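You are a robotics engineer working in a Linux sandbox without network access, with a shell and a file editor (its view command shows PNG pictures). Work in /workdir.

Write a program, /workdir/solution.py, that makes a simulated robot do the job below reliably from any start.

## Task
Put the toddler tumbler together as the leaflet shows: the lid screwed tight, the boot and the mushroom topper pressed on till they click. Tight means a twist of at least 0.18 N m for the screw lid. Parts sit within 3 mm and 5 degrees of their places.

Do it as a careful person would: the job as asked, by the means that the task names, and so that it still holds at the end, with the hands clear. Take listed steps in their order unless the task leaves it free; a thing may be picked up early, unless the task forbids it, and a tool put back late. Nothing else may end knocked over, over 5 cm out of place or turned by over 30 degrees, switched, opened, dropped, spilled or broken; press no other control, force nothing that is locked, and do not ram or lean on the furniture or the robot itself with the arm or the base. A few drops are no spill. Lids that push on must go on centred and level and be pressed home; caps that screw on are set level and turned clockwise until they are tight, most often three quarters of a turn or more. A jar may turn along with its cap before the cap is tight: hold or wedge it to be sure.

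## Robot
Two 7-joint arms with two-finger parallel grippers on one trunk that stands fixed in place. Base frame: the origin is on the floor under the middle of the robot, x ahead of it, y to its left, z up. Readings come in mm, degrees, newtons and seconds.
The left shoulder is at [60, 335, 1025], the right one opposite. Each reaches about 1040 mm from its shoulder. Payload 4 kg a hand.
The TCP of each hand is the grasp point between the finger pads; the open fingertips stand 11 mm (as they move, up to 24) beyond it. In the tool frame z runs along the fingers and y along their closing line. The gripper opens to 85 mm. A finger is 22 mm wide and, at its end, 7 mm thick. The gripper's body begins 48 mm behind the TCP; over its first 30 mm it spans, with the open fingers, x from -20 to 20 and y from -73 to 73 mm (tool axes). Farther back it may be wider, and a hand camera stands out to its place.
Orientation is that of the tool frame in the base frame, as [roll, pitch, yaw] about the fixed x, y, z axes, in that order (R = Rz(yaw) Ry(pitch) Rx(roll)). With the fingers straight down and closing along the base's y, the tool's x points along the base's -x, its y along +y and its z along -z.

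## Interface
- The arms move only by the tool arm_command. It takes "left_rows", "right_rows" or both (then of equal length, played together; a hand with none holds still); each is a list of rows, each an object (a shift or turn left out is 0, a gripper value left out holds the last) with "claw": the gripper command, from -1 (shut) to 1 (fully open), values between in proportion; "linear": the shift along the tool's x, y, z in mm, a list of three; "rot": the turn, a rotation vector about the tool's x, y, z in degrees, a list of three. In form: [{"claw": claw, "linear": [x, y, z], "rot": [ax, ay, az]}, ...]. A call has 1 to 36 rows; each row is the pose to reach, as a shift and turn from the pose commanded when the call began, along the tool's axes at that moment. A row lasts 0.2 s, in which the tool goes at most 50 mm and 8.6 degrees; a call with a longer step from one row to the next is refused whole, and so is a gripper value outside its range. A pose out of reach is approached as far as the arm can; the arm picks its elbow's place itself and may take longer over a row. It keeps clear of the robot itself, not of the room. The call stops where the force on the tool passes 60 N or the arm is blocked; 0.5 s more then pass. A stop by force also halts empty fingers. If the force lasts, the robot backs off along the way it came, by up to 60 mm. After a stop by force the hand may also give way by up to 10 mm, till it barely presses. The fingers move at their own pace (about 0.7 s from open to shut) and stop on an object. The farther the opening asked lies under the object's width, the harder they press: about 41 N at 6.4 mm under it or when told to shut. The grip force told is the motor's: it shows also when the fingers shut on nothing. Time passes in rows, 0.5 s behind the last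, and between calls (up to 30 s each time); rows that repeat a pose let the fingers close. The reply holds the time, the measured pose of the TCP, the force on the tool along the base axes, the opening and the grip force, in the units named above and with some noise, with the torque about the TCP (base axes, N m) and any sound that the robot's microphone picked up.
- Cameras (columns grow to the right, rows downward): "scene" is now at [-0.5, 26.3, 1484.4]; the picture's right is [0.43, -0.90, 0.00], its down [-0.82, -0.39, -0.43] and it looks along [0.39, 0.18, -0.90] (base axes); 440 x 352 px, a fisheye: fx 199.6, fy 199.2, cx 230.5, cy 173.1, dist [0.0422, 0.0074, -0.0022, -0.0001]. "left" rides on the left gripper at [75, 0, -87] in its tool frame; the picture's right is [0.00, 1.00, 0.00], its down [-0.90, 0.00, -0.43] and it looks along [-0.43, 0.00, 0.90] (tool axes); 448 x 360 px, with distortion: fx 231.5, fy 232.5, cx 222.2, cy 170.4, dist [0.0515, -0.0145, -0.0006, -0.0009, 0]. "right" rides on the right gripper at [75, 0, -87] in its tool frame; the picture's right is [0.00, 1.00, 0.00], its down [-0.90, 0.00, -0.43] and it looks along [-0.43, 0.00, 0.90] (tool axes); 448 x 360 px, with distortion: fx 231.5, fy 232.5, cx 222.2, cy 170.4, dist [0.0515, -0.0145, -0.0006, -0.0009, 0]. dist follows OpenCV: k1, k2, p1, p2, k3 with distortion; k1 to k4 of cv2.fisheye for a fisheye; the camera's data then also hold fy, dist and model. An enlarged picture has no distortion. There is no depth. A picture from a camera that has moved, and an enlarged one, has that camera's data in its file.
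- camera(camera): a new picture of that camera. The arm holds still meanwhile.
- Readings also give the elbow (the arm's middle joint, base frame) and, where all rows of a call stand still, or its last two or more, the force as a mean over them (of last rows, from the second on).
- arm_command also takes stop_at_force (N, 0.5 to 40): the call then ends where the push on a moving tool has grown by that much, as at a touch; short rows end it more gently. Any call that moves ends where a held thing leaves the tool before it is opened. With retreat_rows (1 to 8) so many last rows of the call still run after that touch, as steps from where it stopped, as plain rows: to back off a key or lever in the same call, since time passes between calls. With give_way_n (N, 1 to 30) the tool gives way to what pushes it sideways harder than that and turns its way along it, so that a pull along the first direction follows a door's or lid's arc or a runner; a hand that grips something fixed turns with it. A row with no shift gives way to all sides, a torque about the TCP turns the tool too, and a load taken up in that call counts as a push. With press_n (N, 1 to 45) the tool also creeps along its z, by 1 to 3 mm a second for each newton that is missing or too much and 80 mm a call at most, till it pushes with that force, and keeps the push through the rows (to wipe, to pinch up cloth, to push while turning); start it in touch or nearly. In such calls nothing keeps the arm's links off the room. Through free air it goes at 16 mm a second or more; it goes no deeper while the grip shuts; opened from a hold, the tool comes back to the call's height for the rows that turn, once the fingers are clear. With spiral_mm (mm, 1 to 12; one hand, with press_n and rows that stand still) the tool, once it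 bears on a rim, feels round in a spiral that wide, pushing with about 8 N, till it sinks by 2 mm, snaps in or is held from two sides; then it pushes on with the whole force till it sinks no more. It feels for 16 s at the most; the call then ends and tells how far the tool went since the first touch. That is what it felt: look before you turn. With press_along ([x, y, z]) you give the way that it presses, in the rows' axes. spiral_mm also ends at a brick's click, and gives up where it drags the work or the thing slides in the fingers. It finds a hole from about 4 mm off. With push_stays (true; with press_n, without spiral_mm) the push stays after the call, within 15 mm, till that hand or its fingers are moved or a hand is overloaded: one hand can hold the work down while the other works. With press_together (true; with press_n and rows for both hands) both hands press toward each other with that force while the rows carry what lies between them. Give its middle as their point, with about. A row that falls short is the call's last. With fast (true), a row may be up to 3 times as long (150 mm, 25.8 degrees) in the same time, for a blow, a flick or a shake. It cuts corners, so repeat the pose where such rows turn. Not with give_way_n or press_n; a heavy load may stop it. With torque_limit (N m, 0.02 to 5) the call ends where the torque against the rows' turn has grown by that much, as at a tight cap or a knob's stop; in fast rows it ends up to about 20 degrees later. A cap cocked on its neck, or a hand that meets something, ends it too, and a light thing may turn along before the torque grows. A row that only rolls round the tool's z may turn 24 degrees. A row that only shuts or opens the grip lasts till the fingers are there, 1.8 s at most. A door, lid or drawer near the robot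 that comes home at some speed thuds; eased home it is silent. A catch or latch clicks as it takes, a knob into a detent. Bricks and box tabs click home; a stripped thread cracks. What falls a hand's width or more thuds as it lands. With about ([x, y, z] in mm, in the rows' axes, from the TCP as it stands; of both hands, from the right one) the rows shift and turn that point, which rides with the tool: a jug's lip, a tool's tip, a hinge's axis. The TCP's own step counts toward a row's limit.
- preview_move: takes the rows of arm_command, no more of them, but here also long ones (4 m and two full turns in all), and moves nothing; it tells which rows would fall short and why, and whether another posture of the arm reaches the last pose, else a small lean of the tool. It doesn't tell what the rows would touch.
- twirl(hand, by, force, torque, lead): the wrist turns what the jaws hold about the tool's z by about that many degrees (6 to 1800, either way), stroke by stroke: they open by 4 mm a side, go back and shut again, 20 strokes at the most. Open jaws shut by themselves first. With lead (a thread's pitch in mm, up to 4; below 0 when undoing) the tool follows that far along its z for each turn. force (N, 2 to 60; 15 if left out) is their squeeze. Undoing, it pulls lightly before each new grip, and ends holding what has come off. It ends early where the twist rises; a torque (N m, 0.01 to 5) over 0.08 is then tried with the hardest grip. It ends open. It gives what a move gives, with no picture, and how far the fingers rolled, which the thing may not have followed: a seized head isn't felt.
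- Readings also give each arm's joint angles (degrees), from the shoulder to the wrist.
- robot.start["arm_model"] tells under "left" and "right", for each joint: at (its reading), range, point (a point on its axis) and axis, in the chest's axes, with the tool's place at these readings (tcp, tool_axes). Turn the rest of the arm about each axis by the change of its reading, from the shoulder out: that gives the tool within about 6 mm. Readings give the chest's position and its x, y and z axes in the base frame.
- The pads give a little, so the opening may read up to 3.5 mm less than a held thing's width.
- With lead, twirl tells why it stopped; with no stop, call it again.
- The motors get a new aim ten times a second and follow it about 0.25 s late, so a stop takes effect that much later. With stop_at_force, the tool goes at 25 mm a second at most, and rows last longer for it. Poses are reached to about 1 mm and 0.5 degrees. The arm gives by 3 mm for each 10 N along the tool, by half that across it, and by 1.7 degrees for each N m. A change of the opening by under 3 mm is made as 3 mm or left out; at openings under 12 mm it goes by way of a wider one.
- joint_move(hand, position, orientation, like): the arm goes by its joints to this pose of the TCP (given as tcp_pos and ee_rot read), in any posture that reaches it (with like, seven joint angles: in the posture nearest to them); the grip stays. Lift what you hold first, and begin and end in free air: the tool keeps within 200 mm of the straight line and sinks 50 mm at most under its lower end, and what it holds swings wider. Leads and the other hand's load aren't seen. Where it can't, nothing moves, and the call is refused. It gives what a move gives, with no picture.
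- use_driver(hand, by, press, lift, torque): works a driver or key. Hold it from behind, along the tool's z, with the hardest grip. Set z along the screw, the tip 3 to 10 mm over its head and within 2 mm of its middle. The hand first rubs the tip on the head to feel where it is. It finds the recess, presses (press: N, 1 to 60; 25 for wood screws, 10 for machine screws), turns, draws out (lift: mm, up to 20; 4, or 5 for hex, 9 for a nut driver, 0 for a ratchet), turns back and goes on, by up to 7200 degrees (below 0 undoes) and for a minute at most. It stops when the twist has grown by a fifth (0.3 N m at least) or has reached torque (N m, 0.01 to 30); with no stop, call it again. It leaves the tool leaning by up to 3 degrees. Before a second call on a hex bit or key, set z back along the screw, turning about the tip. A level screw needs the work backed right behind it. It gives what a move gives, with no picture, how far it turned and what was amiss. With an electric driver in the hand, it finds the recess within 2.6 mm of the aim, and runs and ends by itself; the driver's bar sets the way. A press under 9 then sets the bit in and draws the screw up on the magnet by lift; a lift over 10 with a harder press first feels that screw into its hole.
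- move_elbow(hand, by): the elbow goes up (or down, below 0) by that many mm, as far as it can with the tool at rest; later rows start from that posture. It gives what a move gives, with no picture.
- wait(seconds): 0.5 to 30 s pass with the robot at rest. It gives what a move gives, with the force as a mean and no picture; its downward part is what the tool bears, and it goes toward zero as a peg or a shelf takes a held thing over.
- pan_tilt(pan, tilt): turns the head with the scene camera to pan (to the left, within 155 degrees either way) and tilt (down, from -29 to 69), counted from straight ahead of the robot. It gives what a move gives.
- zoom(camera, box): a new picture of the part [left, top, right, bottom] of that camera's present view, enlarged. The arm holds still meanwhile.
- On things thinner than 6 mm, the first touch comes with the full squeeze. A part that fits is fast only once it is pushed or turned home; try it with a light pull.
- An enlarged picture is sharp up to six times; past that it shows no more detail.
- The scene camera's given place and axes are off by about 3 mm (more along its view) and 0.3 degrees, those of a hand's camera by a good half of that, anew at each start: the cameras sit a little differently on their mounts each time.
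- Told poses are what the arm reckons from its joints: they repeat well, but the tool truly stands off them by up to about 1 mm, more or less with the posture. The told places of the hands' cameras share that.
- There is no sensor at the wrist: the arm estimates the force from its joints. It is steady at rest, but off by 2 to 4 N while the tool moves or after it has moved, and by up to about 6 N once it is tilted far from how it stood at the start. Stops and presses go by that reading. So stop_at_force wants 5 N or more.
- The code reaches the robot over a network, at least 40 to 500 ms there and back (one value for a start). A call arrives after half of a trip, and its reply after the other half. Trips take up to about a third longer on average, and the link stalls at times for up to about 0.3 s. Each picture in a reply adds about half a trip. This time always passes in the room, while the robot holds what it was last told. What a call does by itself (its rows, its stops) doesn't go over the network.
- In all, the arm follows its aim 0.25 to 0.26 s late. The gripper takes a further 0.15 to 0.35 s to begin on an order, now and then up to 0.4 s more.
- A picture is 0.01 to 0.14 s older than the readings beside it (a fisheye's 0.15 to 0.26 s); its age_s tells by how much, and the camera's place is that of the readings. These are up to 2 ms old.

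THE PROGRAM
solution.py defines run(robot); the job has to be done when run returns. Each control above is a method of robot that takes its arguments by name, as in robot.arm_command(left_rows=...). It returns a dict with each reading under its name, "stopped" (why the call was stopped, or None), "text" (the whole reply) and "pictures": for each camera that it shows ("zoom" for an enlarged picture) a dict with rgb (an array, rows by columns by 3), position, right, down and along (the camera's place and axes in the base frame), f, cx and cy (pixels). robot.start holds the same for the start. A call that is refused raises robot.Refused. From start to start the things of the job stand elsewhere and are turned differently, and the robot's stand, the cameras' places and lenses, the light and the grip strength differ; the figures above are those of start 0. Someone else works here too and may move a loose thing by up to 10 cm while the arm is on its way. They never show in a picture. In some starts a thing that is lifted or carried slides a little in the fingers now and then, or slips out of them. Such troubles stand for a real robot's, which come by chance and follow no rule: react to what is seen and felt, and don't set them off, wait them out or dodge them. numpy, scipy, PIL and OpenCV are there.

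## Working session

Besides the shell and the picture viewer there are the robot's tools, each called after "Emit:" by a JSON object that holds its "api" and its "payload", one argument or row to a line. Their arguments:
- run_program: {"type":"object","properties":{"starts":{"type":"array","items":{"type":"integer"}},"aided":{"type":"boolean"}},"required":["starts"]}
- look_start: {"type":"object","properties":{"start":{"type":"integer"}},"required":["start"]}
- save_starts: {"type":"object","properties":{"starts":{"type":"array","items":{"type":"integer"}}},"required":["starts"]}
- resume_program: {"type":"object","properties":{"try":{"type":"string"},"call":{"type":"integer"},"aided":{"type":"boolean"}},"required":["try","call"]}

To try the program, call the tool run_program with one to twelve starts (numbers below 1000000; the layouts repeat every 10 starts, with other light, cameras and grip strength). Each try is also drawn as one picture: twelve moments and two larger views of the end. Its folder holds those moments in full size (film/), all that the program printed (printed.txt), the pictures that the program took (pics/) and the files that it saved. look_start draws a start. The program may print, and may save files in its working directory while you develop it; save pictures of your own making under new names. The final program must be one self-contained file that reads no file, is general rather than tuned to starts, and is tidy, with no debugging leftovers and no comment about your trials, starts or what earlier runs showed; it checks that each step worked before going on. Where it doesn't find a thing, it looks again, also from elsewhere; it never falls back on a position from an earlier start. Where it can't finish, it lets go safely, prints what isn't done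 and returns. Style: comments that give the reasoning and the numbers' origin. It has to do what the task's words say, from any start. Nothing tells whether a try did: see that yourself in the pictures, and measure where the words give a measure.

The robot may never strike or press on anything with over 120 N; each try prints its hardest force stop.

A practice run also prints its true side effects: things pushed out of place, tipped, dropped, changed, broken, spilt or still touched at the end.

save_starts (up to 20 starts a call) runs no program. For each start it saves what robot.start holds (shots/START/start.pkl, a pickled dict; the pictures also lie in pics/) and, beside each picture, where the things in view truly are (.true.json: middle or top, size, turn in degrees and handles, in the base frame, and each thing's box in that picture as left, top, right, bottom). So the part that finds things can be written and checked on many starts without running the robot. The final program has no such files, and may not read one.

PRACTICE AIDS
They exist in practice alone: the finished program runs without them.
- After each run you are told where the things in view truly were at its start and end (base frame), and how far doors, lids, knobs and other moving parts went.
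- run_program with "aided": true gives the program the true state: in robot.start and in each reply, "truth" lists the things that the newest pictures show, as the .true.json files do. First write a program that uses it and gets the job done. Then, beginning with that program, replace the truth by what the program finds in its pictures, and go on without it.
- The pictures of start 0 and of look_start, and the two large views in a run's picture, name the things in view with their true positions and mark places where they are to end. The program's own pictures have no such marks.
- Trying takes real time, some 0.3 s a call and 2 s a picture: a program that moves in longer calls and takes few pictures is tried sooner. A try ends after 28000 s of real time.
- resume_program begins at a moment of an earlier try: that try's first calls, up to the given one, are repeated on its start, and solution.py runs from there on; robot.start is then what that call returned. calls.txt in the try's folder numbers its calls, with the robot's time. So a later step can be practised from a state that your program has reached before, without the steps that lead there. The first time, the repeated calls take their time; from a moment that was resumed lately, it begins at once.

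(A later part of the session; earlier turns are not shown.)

```bash
cd /workdir && cat src/c_vision.py
```

```text
# ------------------------------------------------------------------------------------ vision
# A colour is taken as (log R/G, log B/G) less that of the table top, which cancels shade and
# the camera's cast. Each class lies along its own direction in that plane; measured on the
# things: direction and spread in degrees, least and greatest distance from the table's colour.
COLOURS = {"teal": (175, 28, 0.22, 9), "purple": (67, 18, 0.35, 9), "pink": (31, 14, 0.28, 9),
           "red": (4, 13, 0.45, 9), "brown": (-36, 26, 0.15, 0.6), "yellow": (-83, 14, 0.35, 9),
           "white": (108, 45, 0.04, 0.25)}
TABLE_COLOUR = (0.07, -0.17)  # a camera's cast shifts it by 0.1 at the most


def ramp(value, width):
    """A soft step from 0 to 1 at zero."""
    return np.clip(0.5 + value / width, 0, 1)


def sample(image, uv):
    """Values of an image at pixel positions, an array of rows by columns by 2."""
    return cv2.remap(image, uv.astype(np.float32), None, cv2.INTER_LINEAR)


class Sight:
    """A camera without distortion, and where the hands were when it looked.

    frames: the tool poses by hand; the base frame is added under None
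    balls: centres and radii of what the arms take up
    """

    def __init__(self, camera, f, centre, size, frames, balls):
        self.camera, self.f, self.centre, self.size = camera, f, np.array(centre), np.array(size)
        self.frames, self.balls = {None: np.eye(4), **frames}, balls

    def project(self, points):
        p = apply(inv(self.camera), points)
        return self.f * p[..., :2] / np.maximum(p[..., 2:], 1) + self.centre

    def rays(self, uv):
        xy = (np.asarray(uv) - self.centre) / self.f
        return unit(np.concatenate([xy, np.ones_like(xy[..., :1])], -1) @ self.camera[:3, :3].T)

    def ground(self, uv, height=TABLE):
        """Where the rays through pixels come down to a height."""
        rays, eye = self.rays(uv), self.camera[:3, 3]
        return eye + rays * (height - eye[2]) / np.minimum(rays[..., 2:], -0.01)

    def pixels(self):
        return np.dstack(np.meshgrid(*map(np.arange, self.size)))

    def scale(self, point):
        """Pixels per mm at a point."""
        return self.f / max(apply(inv(self.camera), point)[2], 30)


class View(Sight):
    """An enlarged picture; doubt is how far its camera may stand from the told place."""

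    def __init__(self, rgb, camera, f, centre, frames, balls, doubt):
        super().__init__(camera, f, centre, rgb.shape[1::-1], frames, balls)
        self.rgb, self.doubt = rgb, doubt
        soft = cv2.GaussianBlur(rgb.astype(np.float32), (0, 0), 1.0) + 4
        chroma = np.log(soft[..., ::2] / soft[..., 1:2]) - TABLE_COLOUR
        bare = (norm(chroma, axis=2) < 0.25) & (soft[..., 1] > 60)
        if bare.mean() > 0.05:
            chroma -= np.median(chroma[bare], 0)
        hue, depth = np.degrees(np.arctan2(chroma[..., 1], chroma[..., 0])), norm(chroma, axis=2)
        self.like = {name: (ramp(spread - np.abs((hue - way + 180) % 360 - 180), 8)
                            * ramp(depth - least, least / 2) * (depth < most)).astype(np.float32)
                     for name, (way, spread, least, most) in COLOURS.items()}
        self.like["white"] *= soft[..., 1] > 70
        self.bare = (depth < 0.12) & (self.like["white"] < 0.5) & (soft[..., 1] > 40)
        # Contrast per pixel, as a share of the brightness there.
        level = 8 * (soft.mean(2, keepdims=True) + 30)
        gx, gy = (cv2.Sobel(soft, -1, *way) / level for way in ((1, 0), (0, 1)))
        self.slopes = np.dstack([(gx * gx).sum(2), (gx * gy).sum(2), (gy * gy).sum(2)])

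    def edge(self, colour, uv, normal):
        """Contrast across a line at these pixels, and how well that suits a piece's outline."""
        nx, ny = normal[..., 0], normal[..., 1]
        xx, xy, yy = np.moveaxis(sample(self.slopes, uv), -1, 0)
        contrast = np.sqrt(np.maximum(nx * nx * xx + 2 * nx * ny * xy + ny * ny * yy, 0))
        # Grain gives about 0.005. Slopes that run another way belong to some other edge.
        score = contrast / (contrast + 0.03) * (contrast ** 2 / (xx + yy + 1e-9)) ** 2
        if colour in COLOURS:
            inside, outside = (sample(self.like[colour], uv + s * 2.5 * normal) for s in (-1, 1))
            score *= np.maximum(inside - outside, 0)
        return contrast, score

    def paint(self, shape, T, canvas, scale=1.0, origin=0.0, value=None):
        """Draw a thing's silhouette: by default 1 where it has its colour, else 2."""
        eye = apply(inv(T), self.camera[:3, 3])
        for colour, points in sorted(shape.pieces, key=lambda piece: -norm(piece[1].mean(0) - eye)):
            uv = (self.project(apply(T, points)) + 0.5) * scale - 0.5 - origin
            cv2.fillConvexPoly(canvas, cv2.convexHull((uv * 8).astype(np.int32)),
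                               value or (1 if colour == shape.pieces[0][0] else 2), shift=3)
        return canvas


class Body:
    """A thing as a fit sees it.

    carrier: the hand in whose tool frame the pose is given, or None for the base frame
    doubt: how far off that pose may be, along and about the carrier's axes; None: it stays
    After a fit, seen tells for each view how many mm of outline should show, and what share does.
    """

    def __init__(self, shape, T, doubt=None, carrier=None):
        self.shape, self.pose, self.doubt, self.carrier = shape, T, doubt, carrier
        self.seen, self.pivot, self.modes = [], None, None

    def place(self, view):
        return view.frames[self.carrier] @ self.pose

    def support(self, least=0.5):
        """The length of outline that shows beyond the least share."""
        length, share = np.array(self.seen).T
        return length @ (share - least) * (length.sum() > self.shape.radius)

    def shows(self, least=0.5):
        return self.support(least) > 0

    def errors(self, view, point):
        """After a fit: how each independent error, at its likely size, would move a point."""
        frame = view.frames[self.carrier]
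        lever = apply(inv(frame), point) - self.pivot
        return frame[:3, :3] @ (self.modes[:3] + np.radians(np.cross(self.modes[3:].T, lever)).T)


def entry(faces, eye, rays):
    """How far rays go before they enter a convex piece; infinite where they miss it."""
    speed, gap = rays @ faces[:, :3].T, faces[:, :3] @ eye + faces[:, 3]
    t = -gap / np.where(np.abs(speed) < 1e-9, 1e-9, speed)
    near, far = np.where(speed < 0, t, 0).max(1), np.where(speed < 0, np.inf, t).min(1)
    return np.where(near < far, near, np.inf)


def outline(view, body, others, spacing=5.0):
    """Points (part frame) of the edges that a view should show, their normals and colours."""
    shape, T, eye = body.shape, body.place(view), view.camera[:3, 3]
    loops = []
    for colour, points in shape.pieces:
        uv = view.project(apply(T, points)).astype(np.float32)
        loops.append((colour, points[cv2.convexHull(uv, returnPoints=False)[:, 0]], 0.7))
    # Rims lie a little inside their piece, so that may come up to 4 mm before them.
    loops += [("rim", circle(r, z), 4.0) for r, z in shape.rims
              if unit(apply(inv(T), eye) - z * Z)[2] > 0.15]
    found = []
    for index, (colour, loop, slack) in enumerate(loops):
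        loop = np.vstack([loop, loop[:1]])
        uv = view.project(apply(T, loop))
        along = np.append(0, np.cumsum(norm(np.diff(uv, axis=0), axis=1)))
        at = np.arange(spacing / 2, min(along[-1], 5000), spacing)
        points = np.column_stack([np.interp(at, along, c) for c in loop.T])
        normal = unit(np.diff(uv, axis=0)[np.searchsorted(along, at) - 1] @ [[0, -1], [1, 0]])
        found.append((points, normal, np.full(len(at), colour, "U8"),
                      np.full(len(at), index), np.full(len(at), slack)))
    points, normal, colours, piece, slack = (np.concatenate(a) for a in zip(*found))
    uv = view.project(apply(T, points))
    keep = ((uv > 5) & (uv < view.size - 5)).all(1) & (apply(inv(view.camera) @ T, points)[:, 2] > 20)

    # What counts is the ray just outside the edge: it has to get past everything nearer, and
    # must not end on more of the same colour.
    rays, depth = view.rays(uv + 2 * normal), norm(apply(T, points) - eye, axis=1)
    for other in [body] + [b for b in others if b is not body]:
        P = other.place(view)
        if not (norm(np.cross(apply(P, other.shape.middle) - eye, rays), axis=1)
                < other.shape.radius).any():
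            continue
        for index, faces in enumerate(other.shape.faces):
            t = entry(faces, apply(inv(P), eye), rays @ P[:3, :3])
            same = (colours == other.shape.pieces[index][0]) & (colours != "grey")
            keep &= np.where(same, np.isinf(t), t > depth - slack) | (other is body) & (piece == index)
    centres, radii = view.balls
    ahead = rays @ (centres - eye).T
    beside = np.sqrt(np.maximum(((centres - eye) ** 2).sum(1) - ahead ** 2, 0))
    keep &= ~((beside < radii + 1.5) & (ahead > radii) & (ahead < depth[:, None] + 3)).any(1)
    return points[keep], normal[keep], colours[keep]


def find_edges(view, uv, normal, colours, roam, reach):
    """How far along its normal each outline point finds its edge, and how good that edge is.

    The outline first slides as a whole, by up to roam pixels, to where it suits best; each point
    then looks reach pixels to either side.
    """
    def scores(at):
        contrast, score = np.zeros((2,) + at.shape[:2])
        for colour in set(colours):
            i = colours == colour
            contrast[i], score[i] = view.edge(colour, at[i], normal[i, None])
        return contrast, score

    slide = np.zeros(2)
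    if roam:
        steps = np.arange(-int(roam / 1.5), int(roam / 1.5) + 1) * 1.5
        slides = np.array(list(product(steps, steps)))
        total = scores(uv[:, None] + slides)[1].sum(0)
        slide = slides[(total * (1 - 0.15 * (norm(slides, axis=1) / roam) ** 2)).argmax()]
    t = np.arange(-reach - 0.5, reach + 1, 0.5)
    contrast, score = scores((uv + slide)[:, None] + t[:, None] * normal[:, None])
    before, here, after = contrast[:, :-2], contrast[:, 1:-1], contrast[:, 2:]
    score = score[:, 1:-1] * (here >= np.maximum(before, after))
    best = np.arange(len(uv)), (score * np.exp(-(t[1:-1] / reach) ** 2)).argmax(1)
    peak = (after - before)[best] / np.maximum((2 * here - before - after)[best], 1e-9) / 4
    return t[1:-1][best[1]] + np.clip(peak, -0.5, 0.5) + normal @ slide, score[best]


def fit(views, bodies):
    """Move the doubtful bodies till their outlines lie on the edges in all views.

    Unknowns besides the poses: a shift of each camera, so that things in one picture are placed
    well against each other, and how much too fat each outline is drawn, so that a small error of
    size isn't taken for one of distance.
    """
    free = [b for b in bodies if b.doubt is not None]
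    pairs = list(product(range(len(views)), range(len(free))))
    sigma = np.concatenate([b.doubt for b in free] + [[v.doubt] * 3 for v in views]
                           + [[0.25] * len(pairs)]) + 1e-3
    x, cameras, starts = np.zeros(len(sigma)), [v.camera for v in views], [b.pose for b in free]
    # A loose thing turns about its middle, a held one about the grip.
    pivots = [np.zeros(3) if b.carrier else apply(b.pose, b.shape.middle) for b in free]
    information = prior = np.diag(sigma ** -2.0)
    for round_, reach in enumerate((7, 7, 5, 3, 3, 2)):
        rows = []
        for body in free:
            body.seen = []
        for k, (v, b) in enumerate(pairs):
            view, body = views[v], free[b]
            points, normal, colours = outline(view, body, bodies)
            if len(points) < 4:
                body.seen.append((0, 0))
                continue
            scale = view.scale(apply(body.place(view), points.mean(0)))
            roam = min(2.5 * scale * (max(body.doubt[:3]) + view.doubt), 60) if round_ == 0 else 0
            points = apply(body.pose, points)
            M = inv(view.camera) @ view.frames[body.carrier]
            p = apply(M, points)
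            miss, score = find_edges(view, view.f * p[:, :2] / p[:, 2:] + view.centre,
                                     normal, colours, roam, reach + 0.5)
            # Change of the miss with a point's motion, in the camera's axes and the carrier's.
            push = np.column_stack([normal, -(normal * p[:, :2]).sum(1) / p[:, 2]]) * view.f / p[:, 2:]
            along = push @ M[:3, :3]
            J = np.zeros((len(p), len(x)))
            J[:, 6 * b:6 * b + 6] = np.hstack(
                [along, np.radians(np.cross(points - pivots[b] - x[6 * b:6 * b + 3], along))])
            J[:, 6 * len(free) + 3 * v:][:, :3] = -push
            miss += J @ x
            J[:, k - len(pairs)] = scale
            rows.append((J, miss, np.minimum(score / 0.4, 1) ** 2))
            hit = (score > 0.15) & (np.abs(miss - J @ x) < 1.2 + 0.25 * scale)
            body.seen.append((len(p) * 5 / scale, hit.mean()))
        if not rows:
            break
        J, miss, trust = (np.concatenate(a) for a in zip(*rows))
        weight = trust
        for tolerance in (reach, reach / 2, reach / 3, reach / 3):
            # An edge is good to a pixel, and its neighbours' errors are much the same.
            A = J.T * weight / 2.0 ** 2
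            information = A @ J + prior
            x = np.linalg.solve(information, A @ miss)
            weight = trust / (1 + ((miss - J @ x) / tolerance) ** 2) ** 2
        for b, body in enumerate(free):
            step, spin = x[6 * b:6 * b + 3], x[6 * b + 3:6 * b + 6]
            body.pose = shift(*pivots[b] + step) @ turn(spin, 1) @ shift(*-pivots[b]) @ starts[b]
        for v, view in enumerate(views):
            view.camera = cameras[v] @ shift(*x[6 * len(free) + 3 * v:][:3])
    for view, camera in zip(views, cameras):
        view.camera = camera
    modes = inv(np.linalg.cholesky(information)).T
    for b, body in enumerate(free):
        body.pivot, body.modes = pivots[b], modes[6 * b:6 * b + 6]


def spot(view, shape, searched):
    """Search the marked pixels for a thing on the table: (way to lie, score, pose) of the best.

    Its silhouette gains a point for each pixel of its own colour and loses one on bare table.
    Anything else might be in front of it, and counts for nothing.
    """
    own = ((view.like[shape.colour] > 0.5) & searched).astype(np.uint8)
    own = cv2.morphologyEx(own, cv2.MORPH_OPEN, np.ones((3, 3)))  # fringes have mixed colours
    _, _, stats, middles = cv2.connectedComponentsWithStats(own)
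    best = {}
    for blob in 1 + np.argsort(-stats[1:, 4])[:3]:
        # Work at a size where the thing is 70 pixels across, with room for it all round the blob.
        size = shape.radius * view.scale(view.ground(middles[blob]))
        k = min(35 / size, 1.0)
        half = int(2.2 * size * k) + 4
        origin = np.round(middles[blob] * k) - half
        own_map, bare_map = (cv2.warpAffine(
            cv2.resize(m.astype(np.float32), None, fx=k, fy=k, interpolation=cv2.INTER_AREA),
            np.column_stack([np.eye(2), -origin]), (2 * half, 2 * half))
            for m in (own, view.bare & searched))

        def match(T):
            drawn = view.paint(shape, T, np.zeros(own_map.shape, np.uint8), k, origin)
            x, y, w, h = cv2.boundingRect(drawn)
            if w * h == 0:
                return 0.0, T
            drawn = drawn[y:y + h, x:x + w]
            _, score, _, corner = cv2.minMaxLoc(sum(
                cv2.matchTemplate(m, part.astype(np.float32), cv2.TM_CCORR)
                for m, part in ((own_map, drawn == 1), (-bare_map, drawn > 0))))
            here = apply(T, shape.middle)
            there = view.ground(view.project(here) + np.subtract(corner, (x, y)) / k, here[2])
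            return score / k ** 2 * (score > 0.08 * drawn.astype(bool).sum()), shift(*there - here) @ T

        for i, (rest, turns) in enumerate(shape.rests):
            at = view.ground(middles[blob], apply(rest, shape.middle)[2])
            for _ in range(2):  # the silhouette changes with the place
                matches = [match(shift(*at[:2]) @ turn(Z, yaw) @ rest) for yaw in turns]
                score, T = max(matches, key=lambda m: m[0])
                at = apply(T, shape.middle)
            # End for end, a lying thing has much the same silhouette: its edges have to tell.
            reverse = [m for m in matches if norm(rotvec(inv(T) @ m[1])) > 120]
            for end, group in enumerate((matches, reverse)):
                best[i, end] = max(group + [best.get((i, end), (0, None))], key=lambda m: m[0])
    top = max([score for score, _ in best.values()], default=0)
    return [(i, score, T) for (i, _), (score, T) in best.items() if score > top / 2]


def table_edges(view):
    """Front, right and left edge of the table, from the largest patch of its colour."""
    _, labels, stats, _ = cv2.connectedComponentsWithStats(
        cv2.erode(view.bare.astype(np.uint8), np.ones((5, 5))))
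    x, y, _ = view.ground(view.pixels()[labels == 1 + stats[1:, 4].argmax()]).T
    # Medians over strips, as a wall of much the same colour may join the patch in places. The
    # table's front face has its colour too, and from above seems to add 12 mm. It is 1200 wide.
    front = np.median([x[abs(y - at) < 25].min(initial=600) for at in range(-300, 301, 50)]) + 12
    left = np.median([y[abs(x - at) < 15].max(initial=450) for at in range(520, 761, 30)])
    return front, left - 1200, left


def search(view, name, known, edges):
    """The pose of a thing on the table, if a view shows it among the known ones."""
    x, y, _ = np.moveaxis(view.ground(view.pixels()), 2, 0)
    covered = ((x < edges[0]) | (x > 1170) | (y < edges[1]) | (y > edges[2])).astype(np.uint8)
    for centre, radius in zip(*view.balls):
        if apply(inv(view.camera), centre)[2] > 1.2 * radius + 10:
            cv2.circle(covered, view.project(centre).astype(int).tolist(),
                       int((1.15 * radius + 2) * view.scale(centre)), 1, -1)
    # The leaflet's drawings, and the bright ends of tumbler and straw, would pass for parts.
    others = [Body(SHAPES[other], T) for other, T in known.items()]
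    for body in others:
        view.paint(body.shape, body.pose, covered, value=1)
    shape, choices = SHAPES[name], [(0, None)]
    for i, score, T in spot(view, shape, cv2.dilate(covered, np.ones((5, 5))) == 0):
        body = Body(shape, T, (4, 4, 0, 0, 0, 6 * (len(shape.rests[i][1]) > 1)))
        fit([view], [body] + others)
        if body.shows():
            # The coarser the picture, the more speaks for the usual way to lie.
            odds = 1 if i else 1.1 + 0.4 / view.scale(T[:3, 3])
            choices.append((score * body.seen[0][1] ** 2 * odds, body.pose))
    return max(choices, key=lambda choice: choice[0])[1]


def mosaic(pictures):
    """Join enlargements of one camera's view: the picture, its focal length and its centre."""
    f = np.mean([p["f"] for p in pictures])
    spans = np.array([(np.array([(0, 0), p["rgb"].shape[1::-1]]) - (p["cx"], p["cy"])) * f / p["f"]
                      for p in pictures])
    low, high = spans[:, 0].min(0), spans[:, 1].max(0)
    rgb = np.zeros((*np.round(high - low).astype(int)[::-1], 3), np.uint8)
    for p, (corner, _) in zip(pictures, spans):
        cv2.warpAffine(p["rgb"], np.column_stack([np.eye(2) * f / p["f"], corner - low]),
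                       rgb.shape[1::-1], rgb, borderMode=cv2.BORDER_TRANSPARENT)
    return rgb, f, -low


def camera_pose(picture):
    axes = np.column_stack([picture[k] for k in ("right", "down", "along")])
    return pose(Rotation.from_matrix(axes).as_matrix(), picture["position"])
```

```bash
cd /workdir && cat src/d_plan.py src/e_rig.py
```

```text
# ---------------------------------------------------------------------------------- planning

class Kinematics:
    """One arm's chain, from the robot's own model of it. Works on many postures at once."""

    def __init__(self, model, chest):
        self.at, self.range = np.array(model["at"]), np.array(model["range"])
        self.points = apply(chest, model["point"])
        self.axes = unit(np.array(model["axis"]) @ chest[:3, :3].T)
        tool = Rotation.from_matrix(np.array(model["tool_axes"]).T).as_matrix()
        self.tool = chest @ pose(tool, model["tcp"])
        # With all joints at zero the arm points straight up, and its axes alternate z and y.
        points, axes, tool = (a[0] for a in self.forward(np.zeros(7)))
        self.sign, self.zero_tool = np.sign(axes.sum(1)), tool[:3, :3]
        self.shoulder = np.array([*points[0, :2], points[1, 2]])
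        self.upper, self.fore, self.hand = np.diff([*points[1::2, 2], tool[2, 3]])

    def forward(self, q):
        """The joints' points and axes, and the tool's pose."""
        a = np.radians(np.atleast_2d(q) - self.at)[..., None, None]
        T = np.tile(np.eye(4), (len(a), 1, 1))
        points, axes = np.empty((2, len(a), 7, 3))
        for j, (point, axis) in enumerate(zip(self.points, self.axes)):
            R, K = T[:, :3, :3], np.cross(np.eye(3), axis)
            points[:, j], axes[:, j] = R @ point + T[:, :3, 3], R @ axis
            R[:] = R @ (np.eye(3) + np.sin(a[:, j]) * K + (1 - np.cos(a[:, j])) * (K @ K))
            T[:, :3, 3] = points[:, j] - R @ point
        return points, axes, T @ self.tool

    def follow(self, q, T, rounds=2):
        """Go to tool pose T by the least joint motion, as arm_command does; also the miss."""
        for _ in range(rounds):
            points, axes, now = self.forward(q)
            # Turns count as arcs of 300 mm, about the hand's length.
            J = np.concatenate([np.cross(axes, now[:, None, :3, 3] - points), 300 * axes], 2)
            twist = np.cross(now[:, :3, :3], T[..., :3, :3], axis=-2).sum(-1) / 2
            miss = np.hstack([T[..., :3, 3] - now[:, :3, 3], 300 * twist])
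            gain = J.transpose(0, 2, 1) @ J + 10.0 ** 2 * np.eye(6)  # damped near full stretch
            q = q + np.degrees(J @ np.linalg.solve(gain, miss[..., None]))[..., 0]
        return q, norm(miss, axis=1)

    def inverse(self, T):
        """Postures for a tool pose, with the elbow up to 75 degrees to either side of the top."""
        wrist = T[:3, 3] - T[:3, 2] * self.hand - self.shoulder
        cos = (wrist @ wrist - self.upper ** 2 - self.fore ** 2) / (2 * self.upper * self.fore)
        if abs(cos) >= 1:
            return np.zeros((0, 7))
        bend, along = np.arccos(cos), unit(wrist)
        top = unit(Z - along * along[2])
        side = np.radians(np.arange(-75, 76, 15))[:, None]
        out = np.cos(side) * top + np.sin(side) * np.cross(along, top)
        a = np.arctan2(self.fore * np.sin(bend), self.upper + self.fore * cos)
        x, z = np.sin(a) * along - np.cos(a) * out, np.cos(a) * along + np.sin(a) * out
        upper = np.stack([x, np.cross(z, x), z], 2)
        fore = upper @ turn(Y, np.degrees(bend))[:3, :3]
        hand = fore.transpose(0, 2, 1) @ T[:3, :3] @ self.zero_tool.T

        def zyz(M, s):
            return np.stack([np.arctan2(s * M[:, 1, 2], s * M[:, 0, 2]),
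                             s * np.arccos(np.clip(M[:, 2, 2], -1, 1)),
                             np.arctan2(s * M[:, 2, 1], -s * M[:, 2, 0])], 1)

        q = np.vstack([np.hstack([zyz(upper, s), np.full_like(side, bend), zyz(hand, w)])
                       for s in (1, -1) for w in (1, -1)])
        q = np.degrees(q) * self.sign
        return q[self.margin(q) > 0]  # good to a few degrees: the links' offsets are left out

    def margin(self, q):
        return np.minimum(q - self.range[:, 0], self.range[:, 1] - q).min(-1)

    @staticmethod
    def link_balls(points):
        """Centres of balls of LINK radius from the middle of the upper arm to the wrist."""
        shoulder, elbow, wrist = (points[:, j, None] for j in (1, 3, 5))
        t = np.linspace(0, 1, 6)[:, None]
        return np.hstack([elbow + (shoulder - elbow) * t[1:] * 0.7, elbow + (wrist - elbow) * t])


LEVEL = 0.03  # joint_move refuses to tip the fingers up by more than about this slope
LINK = 56.0  # the links are 92 mm thick and slightly cranked
# Keep-outs: both tables, what stands on the neighbouring one, the walls behind and on the right,
# and the robot's own shoulder plate and mast. Till the table has been looked over, the straw in
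# its holder, the tallest thing within reach, might stand anywhere on it.
ROOM = {"table": [block((470, -760, 0), (1300, 2000, TABLE))],
        "unseen": [block((470, -760, 0), (1300, 2000, TABLE + 200))],
        "rest": [block((520, 640, 0), (1300, 2000, 830)),
                 block((1180, -2000, 0), (2000, 2000, 2500)),
                 block((-2000, -2000, 0), (2000, -850, 2500)),
                 block((-120, -430, 820), (140, 430, 900)), cylinder(90, 0, 1600)]}

# Ways through a run of tool poses: the postures at its start and its end, and their costs.
Ways = namedtuple("Ways", "first last cost")
Load = namedtuple("Load", "name pose opening")  # the pose is in the tool frame


class World:
    """Where everything is, and the questions of reach and room that follow from that."""

    def __init__(self, start):
        chest = pose(np.array(start["chest axes"]).T, start["chest position"])
        self.arms = {h: Kinematics(start["arm_model"][h], chest) for h in HANDS}
        self.room = dict(ROOM)
        self.things = {}  # name: pose, for all that is not in a hand
        self.loads = {}  # hand: Load
        self.joints, self.opening = {}, {}
        self.booked = {h: [] for h in HANDS}  # postures that an arm is about to pass through
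        self.edges = (490.0, -600.0, 560.0)  # the table's front, right and left, till measured
        self.random = np.random.default_rng(0)
        self.setbacks = 0  # in the present step

    def whim(self, n):
        """Chance costs that grow with the setbacks, so that a new go takes another way."""
        return self.random.random(n) * min(self.setbacks, 4) / 2

    def body(self, hand):
        """Balls in the tool frame for a hand and what it holds."""
        balls, load = hand_balls(self.opening[hand]), self.loads.get(hand)
        if load:
            skin = apply(load.pose, SHAPES[load.name].skin)
            balls = np.vstack([balls, np.column_stack([skin, np.zeros(len(skin))])])
        return balls

    def arm_balls(self, hand, later=()):
        """Centres and radii of balls that fill an arm as it stands, and in later postures."""
        points, _, tools = self.arms[hand].forward([self.joints[hand], *later])
        links, balls = Kinematics.link_balls(points).reshape(-1, 3), self.body(hand)
        return (np.vstack([links] + [apply(T, balls[:, :3]) for T in tools]),
                np.concatenate([np.full(len(links), LINK)] + [balls[:, 3]] * len(tools)))

    def book(self, hand, run):
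        """Keep the other arm out of the way of a run that this one is about to make."""
        q, self.booked[hand] = self.joints[hand], []
        for T in along_run(run, 40, 30)[1:]:
            q = self.arms[hand].follow(q, T)[0]
            self.booked[hand].append(q[0])

    def room_at(self, points, radii=0.0, skip=(), beside=None):
        """Room left round balls, up to 60 mm; beside names an arm that counts as an obstacle."""
        radii = np.broadcast_to(radii, points.shape[:-1])
        fixed = [solid for name, solids in self.room.items() if name not in skip for solid in solids]
        room = np.minimum(distance(fixed, points) - radii, 60.0)
        for name, T in self.things.items():
            shape = SHAPES[name]
            near = norm(points - apply(T, shape.middle), axis=-1) - radii < shape.radius + 100
            if name not in skip and near.any():
                gap = distance(shape.solids, apply(inv(T), points[near])) - radii[near]
                room[near] = np.minimum(room[near], gap)
        if beside:
            centres, sizes = self.arm_balls(beside, self.booked[beside])
            near = ((points > centres.min(0) - 180) & (points < centres.max(0) + 180)).all(-1)
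            gap = (cdist(points[near], centres) - sizes).min(1) - radii[near]
            room[near] = np.minimum(room[near], gap - 10)  # the other arm's model is coarse too
        return room

    def hand_room(self, poses, balls, skip=(), beside=None):
        """The least room round a hand's balls at each of some tool poses."""
        poses = np.array(poses)
        points = balls[:, :3] @ poses[:, :3, :3].transpose(0, 2, 1) + poses[:, None, :3, 3]
        return self.room_at(points, balls[:, 3], skip, beside).min(1)

    def run_room(self, run, balls, skip=(), beside=None):
        """The least room round a hand's balls on the straight ways through some tool poses."""
        return self.hand_room(along_run(run, 12, 8), balls, skip, beside).min()

    def ways(self, hand, run, beside=None):
        """The postures from which the arm gets through a run of tool poses in straight lines."""
        arm = self.arms[hand]
        q = arm.inverse(run[0]) if run[0][2, 2] < LEVEL else ()
        first, margin = None, np.full(len(q), 180.0)
        for T in along_run(run, 70, 20):
            if not len(q):
                return None
            q, miss = arm.follow(q, T, 3)
            first = q if first is None else first
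            margin = np.minimum(margin, arm.margin(q))
            keep = (miss < 3) & (margin > 7)  # the robot's own posture may differ by a few degrees
            q, first, margin = q[keep], first[keep], margin[keep]
        points = np.stack([arm.forward(ends)[0] for ends in (first, q)], 1)
        links = Kinematics.link_balls(points.reshape(-1, 7, 3))
        room = self.room_at(links, LINK, (), beside).min(1).reshape(-1, 2).min(1)
        # Liked: joints far from their ends, links far from things, the elbow high and on its side.
        elbow = points[:, 0, 3] * (1, np.sign(arm.shoulder[1]), 1)
        cost = ((np.maximum(28 - margin, 0) / 14) ** 2 + np.maximum(50 - room, 0) / 30
                + np.maximum(1350 - elbow[:, 2], 0) / 250 + np.maximum(150 - elbow[:, 1], 0) / 100)
        keep = room > 15
        return Ways(first[keep], q[keep], cost[keep]) if keep.any() else None

    def cheapest(self, options):
        """The least cost, posture included, of some (cost, hand, run); infinite if none works."""
        least = np.inf
        for cost, hand, run in sorted(options, key=lambda option: option[0]):
            ways = cost < least and self.ways(hand, run)
            least = min(least, cost + ways.cost.min()) if ways else least
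        return least

    def posture_room(self, hand, q):
        """Room round the whole arm. Tipping the hand up, or a load off the table, uses it up too."""
        points, _, tools = self.arms[hand].forward(q)
        room = np.minimum.reduce([
            self.room_at(Kinematics.link_balls(points), LINK, (), OTHER[hand]).min(1),
            self.hand_room(tools, self.body(hand), (), OTHER[hand]),
            25 + (LEVEL - tools[:, 2, 2]) * 250])
        if hand in self.loads:
            name, held, _ = self.loads[hand]
            x, y, _ = (tools @ held @ np.append(SHAPES[name].middle, 1))[:, :3].T
            front, right, left = self.edges
            room = np.minimum.reduce([room, x - front, y - right, left - y])
        return room

    def route(self, hand, goal):
        """Postures that lead to a goal by straight joint moves, if any: a lazily checked road map."""
        arm, start = self.arms[hand], self.joints[hand]
        ends = np.array([start, goal])
        end_room = np.minimum(self.posture_room(hand, ends), 25) - 3

        def free(a, b):
            # 25 mm of room on the way, or little less than the start and the goal have.
            q = np.linspace(a, b, int(np.abs(b - a).max() / 2) + 3)
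            away = np.abs(q[:, None] - ends).max(2)
            need = end_room + away * np.maximum(0.25, -end_room / 12)
            return (self.posture_room(hand, q) > np.minimum(need.min(1), 25)).all()

        if free(start, goal):
            return [goal]
        for spread in (0, 20, 40, 60):
            # Postures along the direct way, more of them at its ends: scattered, then with the
            # tool raised, and half of them drawn in toward the robot.
            line = start + np.clip(self.random.uniform(-0.4, 1.4, (120, 1)), 0, 1) * (goal - start)
            line[40:] += self.random.normal(0, spread, (80, 7)) * self.random.random((80, 1))
            tools = arm.forward(line)[2]
            tools[:, 2, 3] = np.maximum(tools[:, 2, 3], TABLE + 50) + self.random.uniform(10, 200, 120)
            tools[::2, :2, 3] += self.random.uniform((-160, -60), (20, 60), (60, 2))
            for _ in range(8):  # in small steps, as the arm may be nearly stretched
                line += np.clip(arm.follow(line, tools, 1)[0] - line, -8, 8)
            line = line[arm.margin(line) > 5]
            nodes = np.vstack([ends, line[self.posture_room(hand, line) > 28]])
            at = arm.forward(nodes)[2][:, :3, 3]
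            # Each leg costs a stop. A load is kept low, so that it can't fall far.
            toll = 20 + (np.maximum(at[:, 2] - at[:2, 2].max(), 0) / 2 if hand in self.loads else 0)
            length = cdist(nodes, nodes) + cdist(at, at) / 8 + toll
            checked = set()
            for _ in range(120):
                total, before = dijkstra(length, indices=0, return_predecessors=True)
                if np.isinf(total[1]):
                    break
                path = [1]
                while path[0]:
                    path.insert(0, before[path[0]])
                for leg in zip(path, path[1:]):
                    if leg not in checked and not free(*nodes[list(leg)]):
                        length[leg] = length[leg[::-1]] = np.inf
                        length[:, max(leg)] += 25  # its other legs are likely blocked as well
                        break
                    checked.add(leg)
                else:
                    return list(nodes[path[1:]])
        return None



# --------------------------------------------------------------------------------- the robot

SHUT_EMPTY = 3.5  # the thinnest part is 8 mm, and the pads give by up to 3.5
SLACK = 0.8  # idle fingers read up to 0.3 N, and those on soft silicone 2 N or more


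class Rig(World):
    """The robot's controls and cameras, with the world kept up to date."""

    def __init__(self, robot):
        super().__init__(robot.start)
        self.robot, self.tool, self.twist, self.gripping = robot, {}, {}, {}
        self.snaps = 0  # snap fits heard to click home, less those heard to pop apart
        self.sounds = 0
        self.read(robot.start)
        self.lens = dict(robot.start["pictures"])
        self.mount = {h: inv(self.tool[h]) @ camera_pose(self.lens[h]) for h in HANDS}
        self.offset = {camera: np.zeros(3) for camera in self.lens}  # true place less told place

    def read(self, reply):
        for h in HANDS if "left_ee_rot" in reply else ():
            rot = Rotation.from_euler("xyz", reply[h + "_ee_rot"], degrees=True).as_matrix()
            self.tool[h] = pose(rot, reply[h + "_tcp_pos"])
            self.joints[h] = np.array(reply[h + "_joint angles"])
            self.opening[h] = reply[h + "_opening"]
            self.twist[h] = reply[h + "_ft_torque"][2]
            self.gripping[h] = self.opening[h] > SHUT_EMPTY and reply[h + "_grip_force"] > SLACK

    def call(self, control, **arguments):
        try:
            reply = getattr(self.robot, control)(**arguments)
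        except self.robot.Refused as refusal:
            raise Refusal(f"{control} was refused: {refusal}") from None
        self.read(reply)
        for line in reply.get("text", "").split("\n"):
            if line.startswith("heard"):
                clicks, pops = line.count("snap") + line.count("click"), line.count("pop")
                self.snaps, self.sounds = self.snaps + clicks - pops, self.sounds + clicks + pops
        for hand, load in list(self.loads.items()):
            if not self.gripping[hand] or self.opening[hand] < load.opening - 6:
                raise Setback(f"the {self.loads.pop(hand).name} slipped out of the fingers")
        return reply

    def rows(self, hand, rows, **options):
        """Play rows; tells why they stopped early, if they did."""
        return self.call("arm_command", **{hand + "_rows": rows}, **options)["stopped"]

    def persist(self, motion):
        """Make a motion, again if it was cut short for a lost load although none is missing.

        The robot says so whenever a force on the fingers fades, as on silicone or after a press.
        """
        for _ in range(4):
            stopped = motion()
            if "left the tool" not in (stopped or ""):
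                break
            self.call("wait", seconds=0.5)
        return stopped

    def move(self, hand, T, step=35.0, turn_step=8.0, **options):
        """Go straight to a pose, step mm in each row of 0.2 s; tells why it stopped, if it did."""
        step = max(step, norm(T[:3, 3] - self.tool[hand][:3, 3]) / 35)  # 36 rows at the most
        return self.persist(lambda: self.rows(
            hand, [{"linear": D[:3, 3].tolist(), "rot": rotvec(D).tolist()}
                   for D in between(self.tool[hand], T, step, turn_step)], **options))

    def settle(self, hand, T, point=np.zeros(3)):
        """Go gently to a pose, and make up for it if a point of the tool is off to the side.

        The joints stick and slip, so the tool stands up to 0.6 mm off its aim, anew after each
        move. Half of a miss is then the aim's, and only that half is to be made up.
        """
        for share in (1, 0.5, 0.5):
            miss, off = inv(self.tool[hand]) @ T, apply(T, point) - apply(self.tool[hand], point)
            if norm(off[:2]) < 0.6 and abs(off[2]) < 1.5 and norm(rotvec(miss)) < 0.5:
                break
            part = shift(*share * miss[:3, 3]) @ turn(rotvec(miss), share)
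            if self.move(hand, self.tool[hand] @ part, 5, 3, stop_at_force=10):
                raise Setback(f"the {hand} hand touched something")

    def grip(self, hand, opening):
        self.rows(hand, [{"claw": min(opening / 42.5 - 1, 1.0)}])

    def swing_to(self, hand, T, q, halvings=3):
        """A joint move. With a load, the robot takes the wrist past straight only in short ones."""
        goal = {"position": T[:3, 3].tolist(), "like": q.tolist(),
                "orientation": Rotation.from_matrix(T[:3, :3]).as_euler("xyz", degrees=True).tolist()}
        try:
            return self.persist(lambda: self.call("joint_move", hand=hand, **goal)["stopped"])
        except Refusal:
            if not halvings:
                raise
        half = (self.joints[hand] + q) / 2
        return (self.swing_to(hand, self.arms[hand].forward(half)[2][0], half, halvings - 1)
                or self.swing_to(hand, T, q, halvings - 1))

    def travel(self, hand, T, q):
        """Go by a free route to tool pose T in posture q; False if there is none."""
        self.booked[hand] = []
        route = self.route(hand, q)
        for goal in route or ():
            # joint_move keeps near the straight line, so long swings are cut into short legs.
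            start = self.joints[hand]
            for leg in np.linspace(start, goal, int(np.abs(goal - start).max() / 70) + 2)[1:]:
                before = self.tool[hand], self.joints[hand]
                P = T if np.allclose(leg, q) else self.arms[hand].forward(leg)[2][0]
                if self.swing_to(hand, P, leg):
                    self.swing_to(hand, *before)
                    raise Setback(f"the {hand} arm met something on its way")
                if np.abs(self.joints[hand] - leg).max() > 45:
                    raise Setback(f"the {hand} arm took another posture than planned")
        return route is not None

    def go(self, options, purpose, untwist=False):
        """Of (cost, hand, run of tool poses), take the cheapest and travel to the run's start."""
        choices = []
        for cost, hand, run in sorted(options, key=lambda option: option[0]):
            if len(choices) > 5 and cost > choices[5][0]:
                break
            ways = self.ways(hand, run, OTHER[hand])
            if ways:
                total = (cost + ways.cost + norm(ways.first - self.joints[hand], axis=1) / 150
                         + untwist * norm(ways.first[:, [0, 2, 4]], axis=1) / 30 + self.whim(len(ways.cost)))
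                choices.append((total.min(), hand, run, ways.first[total.argmin()]))
                choices.sort(key=lambda choice: choice[0])
        for _, hand, run, q in choices[:6]:
            if self.travel(hand, run[0], q):
                self.book(hand, run)
                return hand, run
        raise Setback(f"no way to {purpose}")

    @contextmanager
    def visit(self, hand, opening):
        """Whatever happens in the block, the hand opens after it and backs out to where it was."""
        self.grip(hand, opening)
        outside = self.tool[hand]
        try:
            yield
        finally:
            if hand not in self.loads:
                if self.opening[hand] < opening - 3:
                    self.grip(hand, opening)
                self.move(hand, outside, 20)

    def park(self, hand):
        """To the side, clear of the table; untwisted, the arm is out of the head camera's view."""
        home = np.array([330, 480 if hand == "left" else -480, 1080])
        if norm(self.tool[hand][:3, 3] - home) > 20:
            self.go([(0, hand, [shift(*home) @ turn(Z, yaw) @ DOWN]) for yaw in range(0, 360, 60)],
                    f"park the {hand} arm", untwist=self.setbacks < 2)

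    def clear_hands(self):
        for hand in HANDS:
            if hand not in self.loads:
                self.park(hand)

    def balls(self):
        centres, radii = (np.concatenate(a) for a in zip(*map(self.arm_balls, HANDS)))
        return centres[radii > 0], radii[radii > 0]

    def enlarge(self, camera, points):
        lens = self.lens[camera]
        eye = self.tool[camera] @ self.mount[camera] if camera in HANDS else camera_pose(lens)
        p = apply(inv(eye), points)
        a = np.minimum(np.arctan2(norm(p[:, :2], axis=1), p[:, 2]), 1.2)
        r = np.tan(a) if camera in HANDS else a  # the head's lens is a fisheye
        uv = unit(p[:, :2]) * (lens["f"] * r * (1 + 0.045 * r * r))[:, None] + (lens["cx"], lens["cy"])
        size = np.array(lens["rgb"].shape[1::-1])
        low = np.clip(uv.min(0), 0, size - 60)
        box = np.append(low, np.clip(uv.max(0), low + 60, size)).astype(int).tolist()
        return self.call("zoom", camera=camera, box=box)["pictures"]["zoom"]

    def view(self, camera, *regions, doubt=0.0):
        """One picture that shows all the points of some regions."""
        pictures = [self.enlarge(camera, points) for points in regions]
        rgb, f, centre = mosaic(pictures)
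        eye = camera_pose(pictures[0]) @ shift(*self.offset[camera])
        return View(rgb, eye, f, centre, self.tool, self.balls(), doubt)

    def calibrate(self, hand):
        """A hand's camera sits up to 3 mm off its told place; its own fingers show by how much."""
        self.grip(hand, 85)
        fingers = Body(pads(self.opening[hand]), np.eye(4), (2, 2, 2, 0, 0, 0), hand)
        view = self.view(hand, apply(self.tool[hand], 1.15 * fingers.shape.points))
        view.balls = np.zeros((0, 3)), np.zeros(0)
        fit([view], [fingers])
        if fingers.shows():
            self.offset[hand] -= fingers.pose[:3, 3] @ self.mount[hand][:3, :3]

    def viewpoints(self, hand, target, distances, elevations):
        """Free places to look at a point from: pairs of the line of sight and the tool's pose."""
        eyes = [shift(*target) @ turn(Z, azimuth) @ turn(Y, 90 + elevation) @ turn(Z, 90) @ shift(z=-d)
                for azimuth, elevation, d in product(range(-140, 141, 20), elevations, distances)]
        # The hand rides above its camera, tipped 8 degrees to keep the fingers out of the view.
        tools = [eye @ turn(X, -8) @ inv(self.mount[hand]) for eye in eyes]
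        room = self.hand_room(tools, self.body(hand), (), OTHER[hand])
        return [(eye, tool) for eye, tool, r in zip(eyes, tools, room) if r > 25]
```

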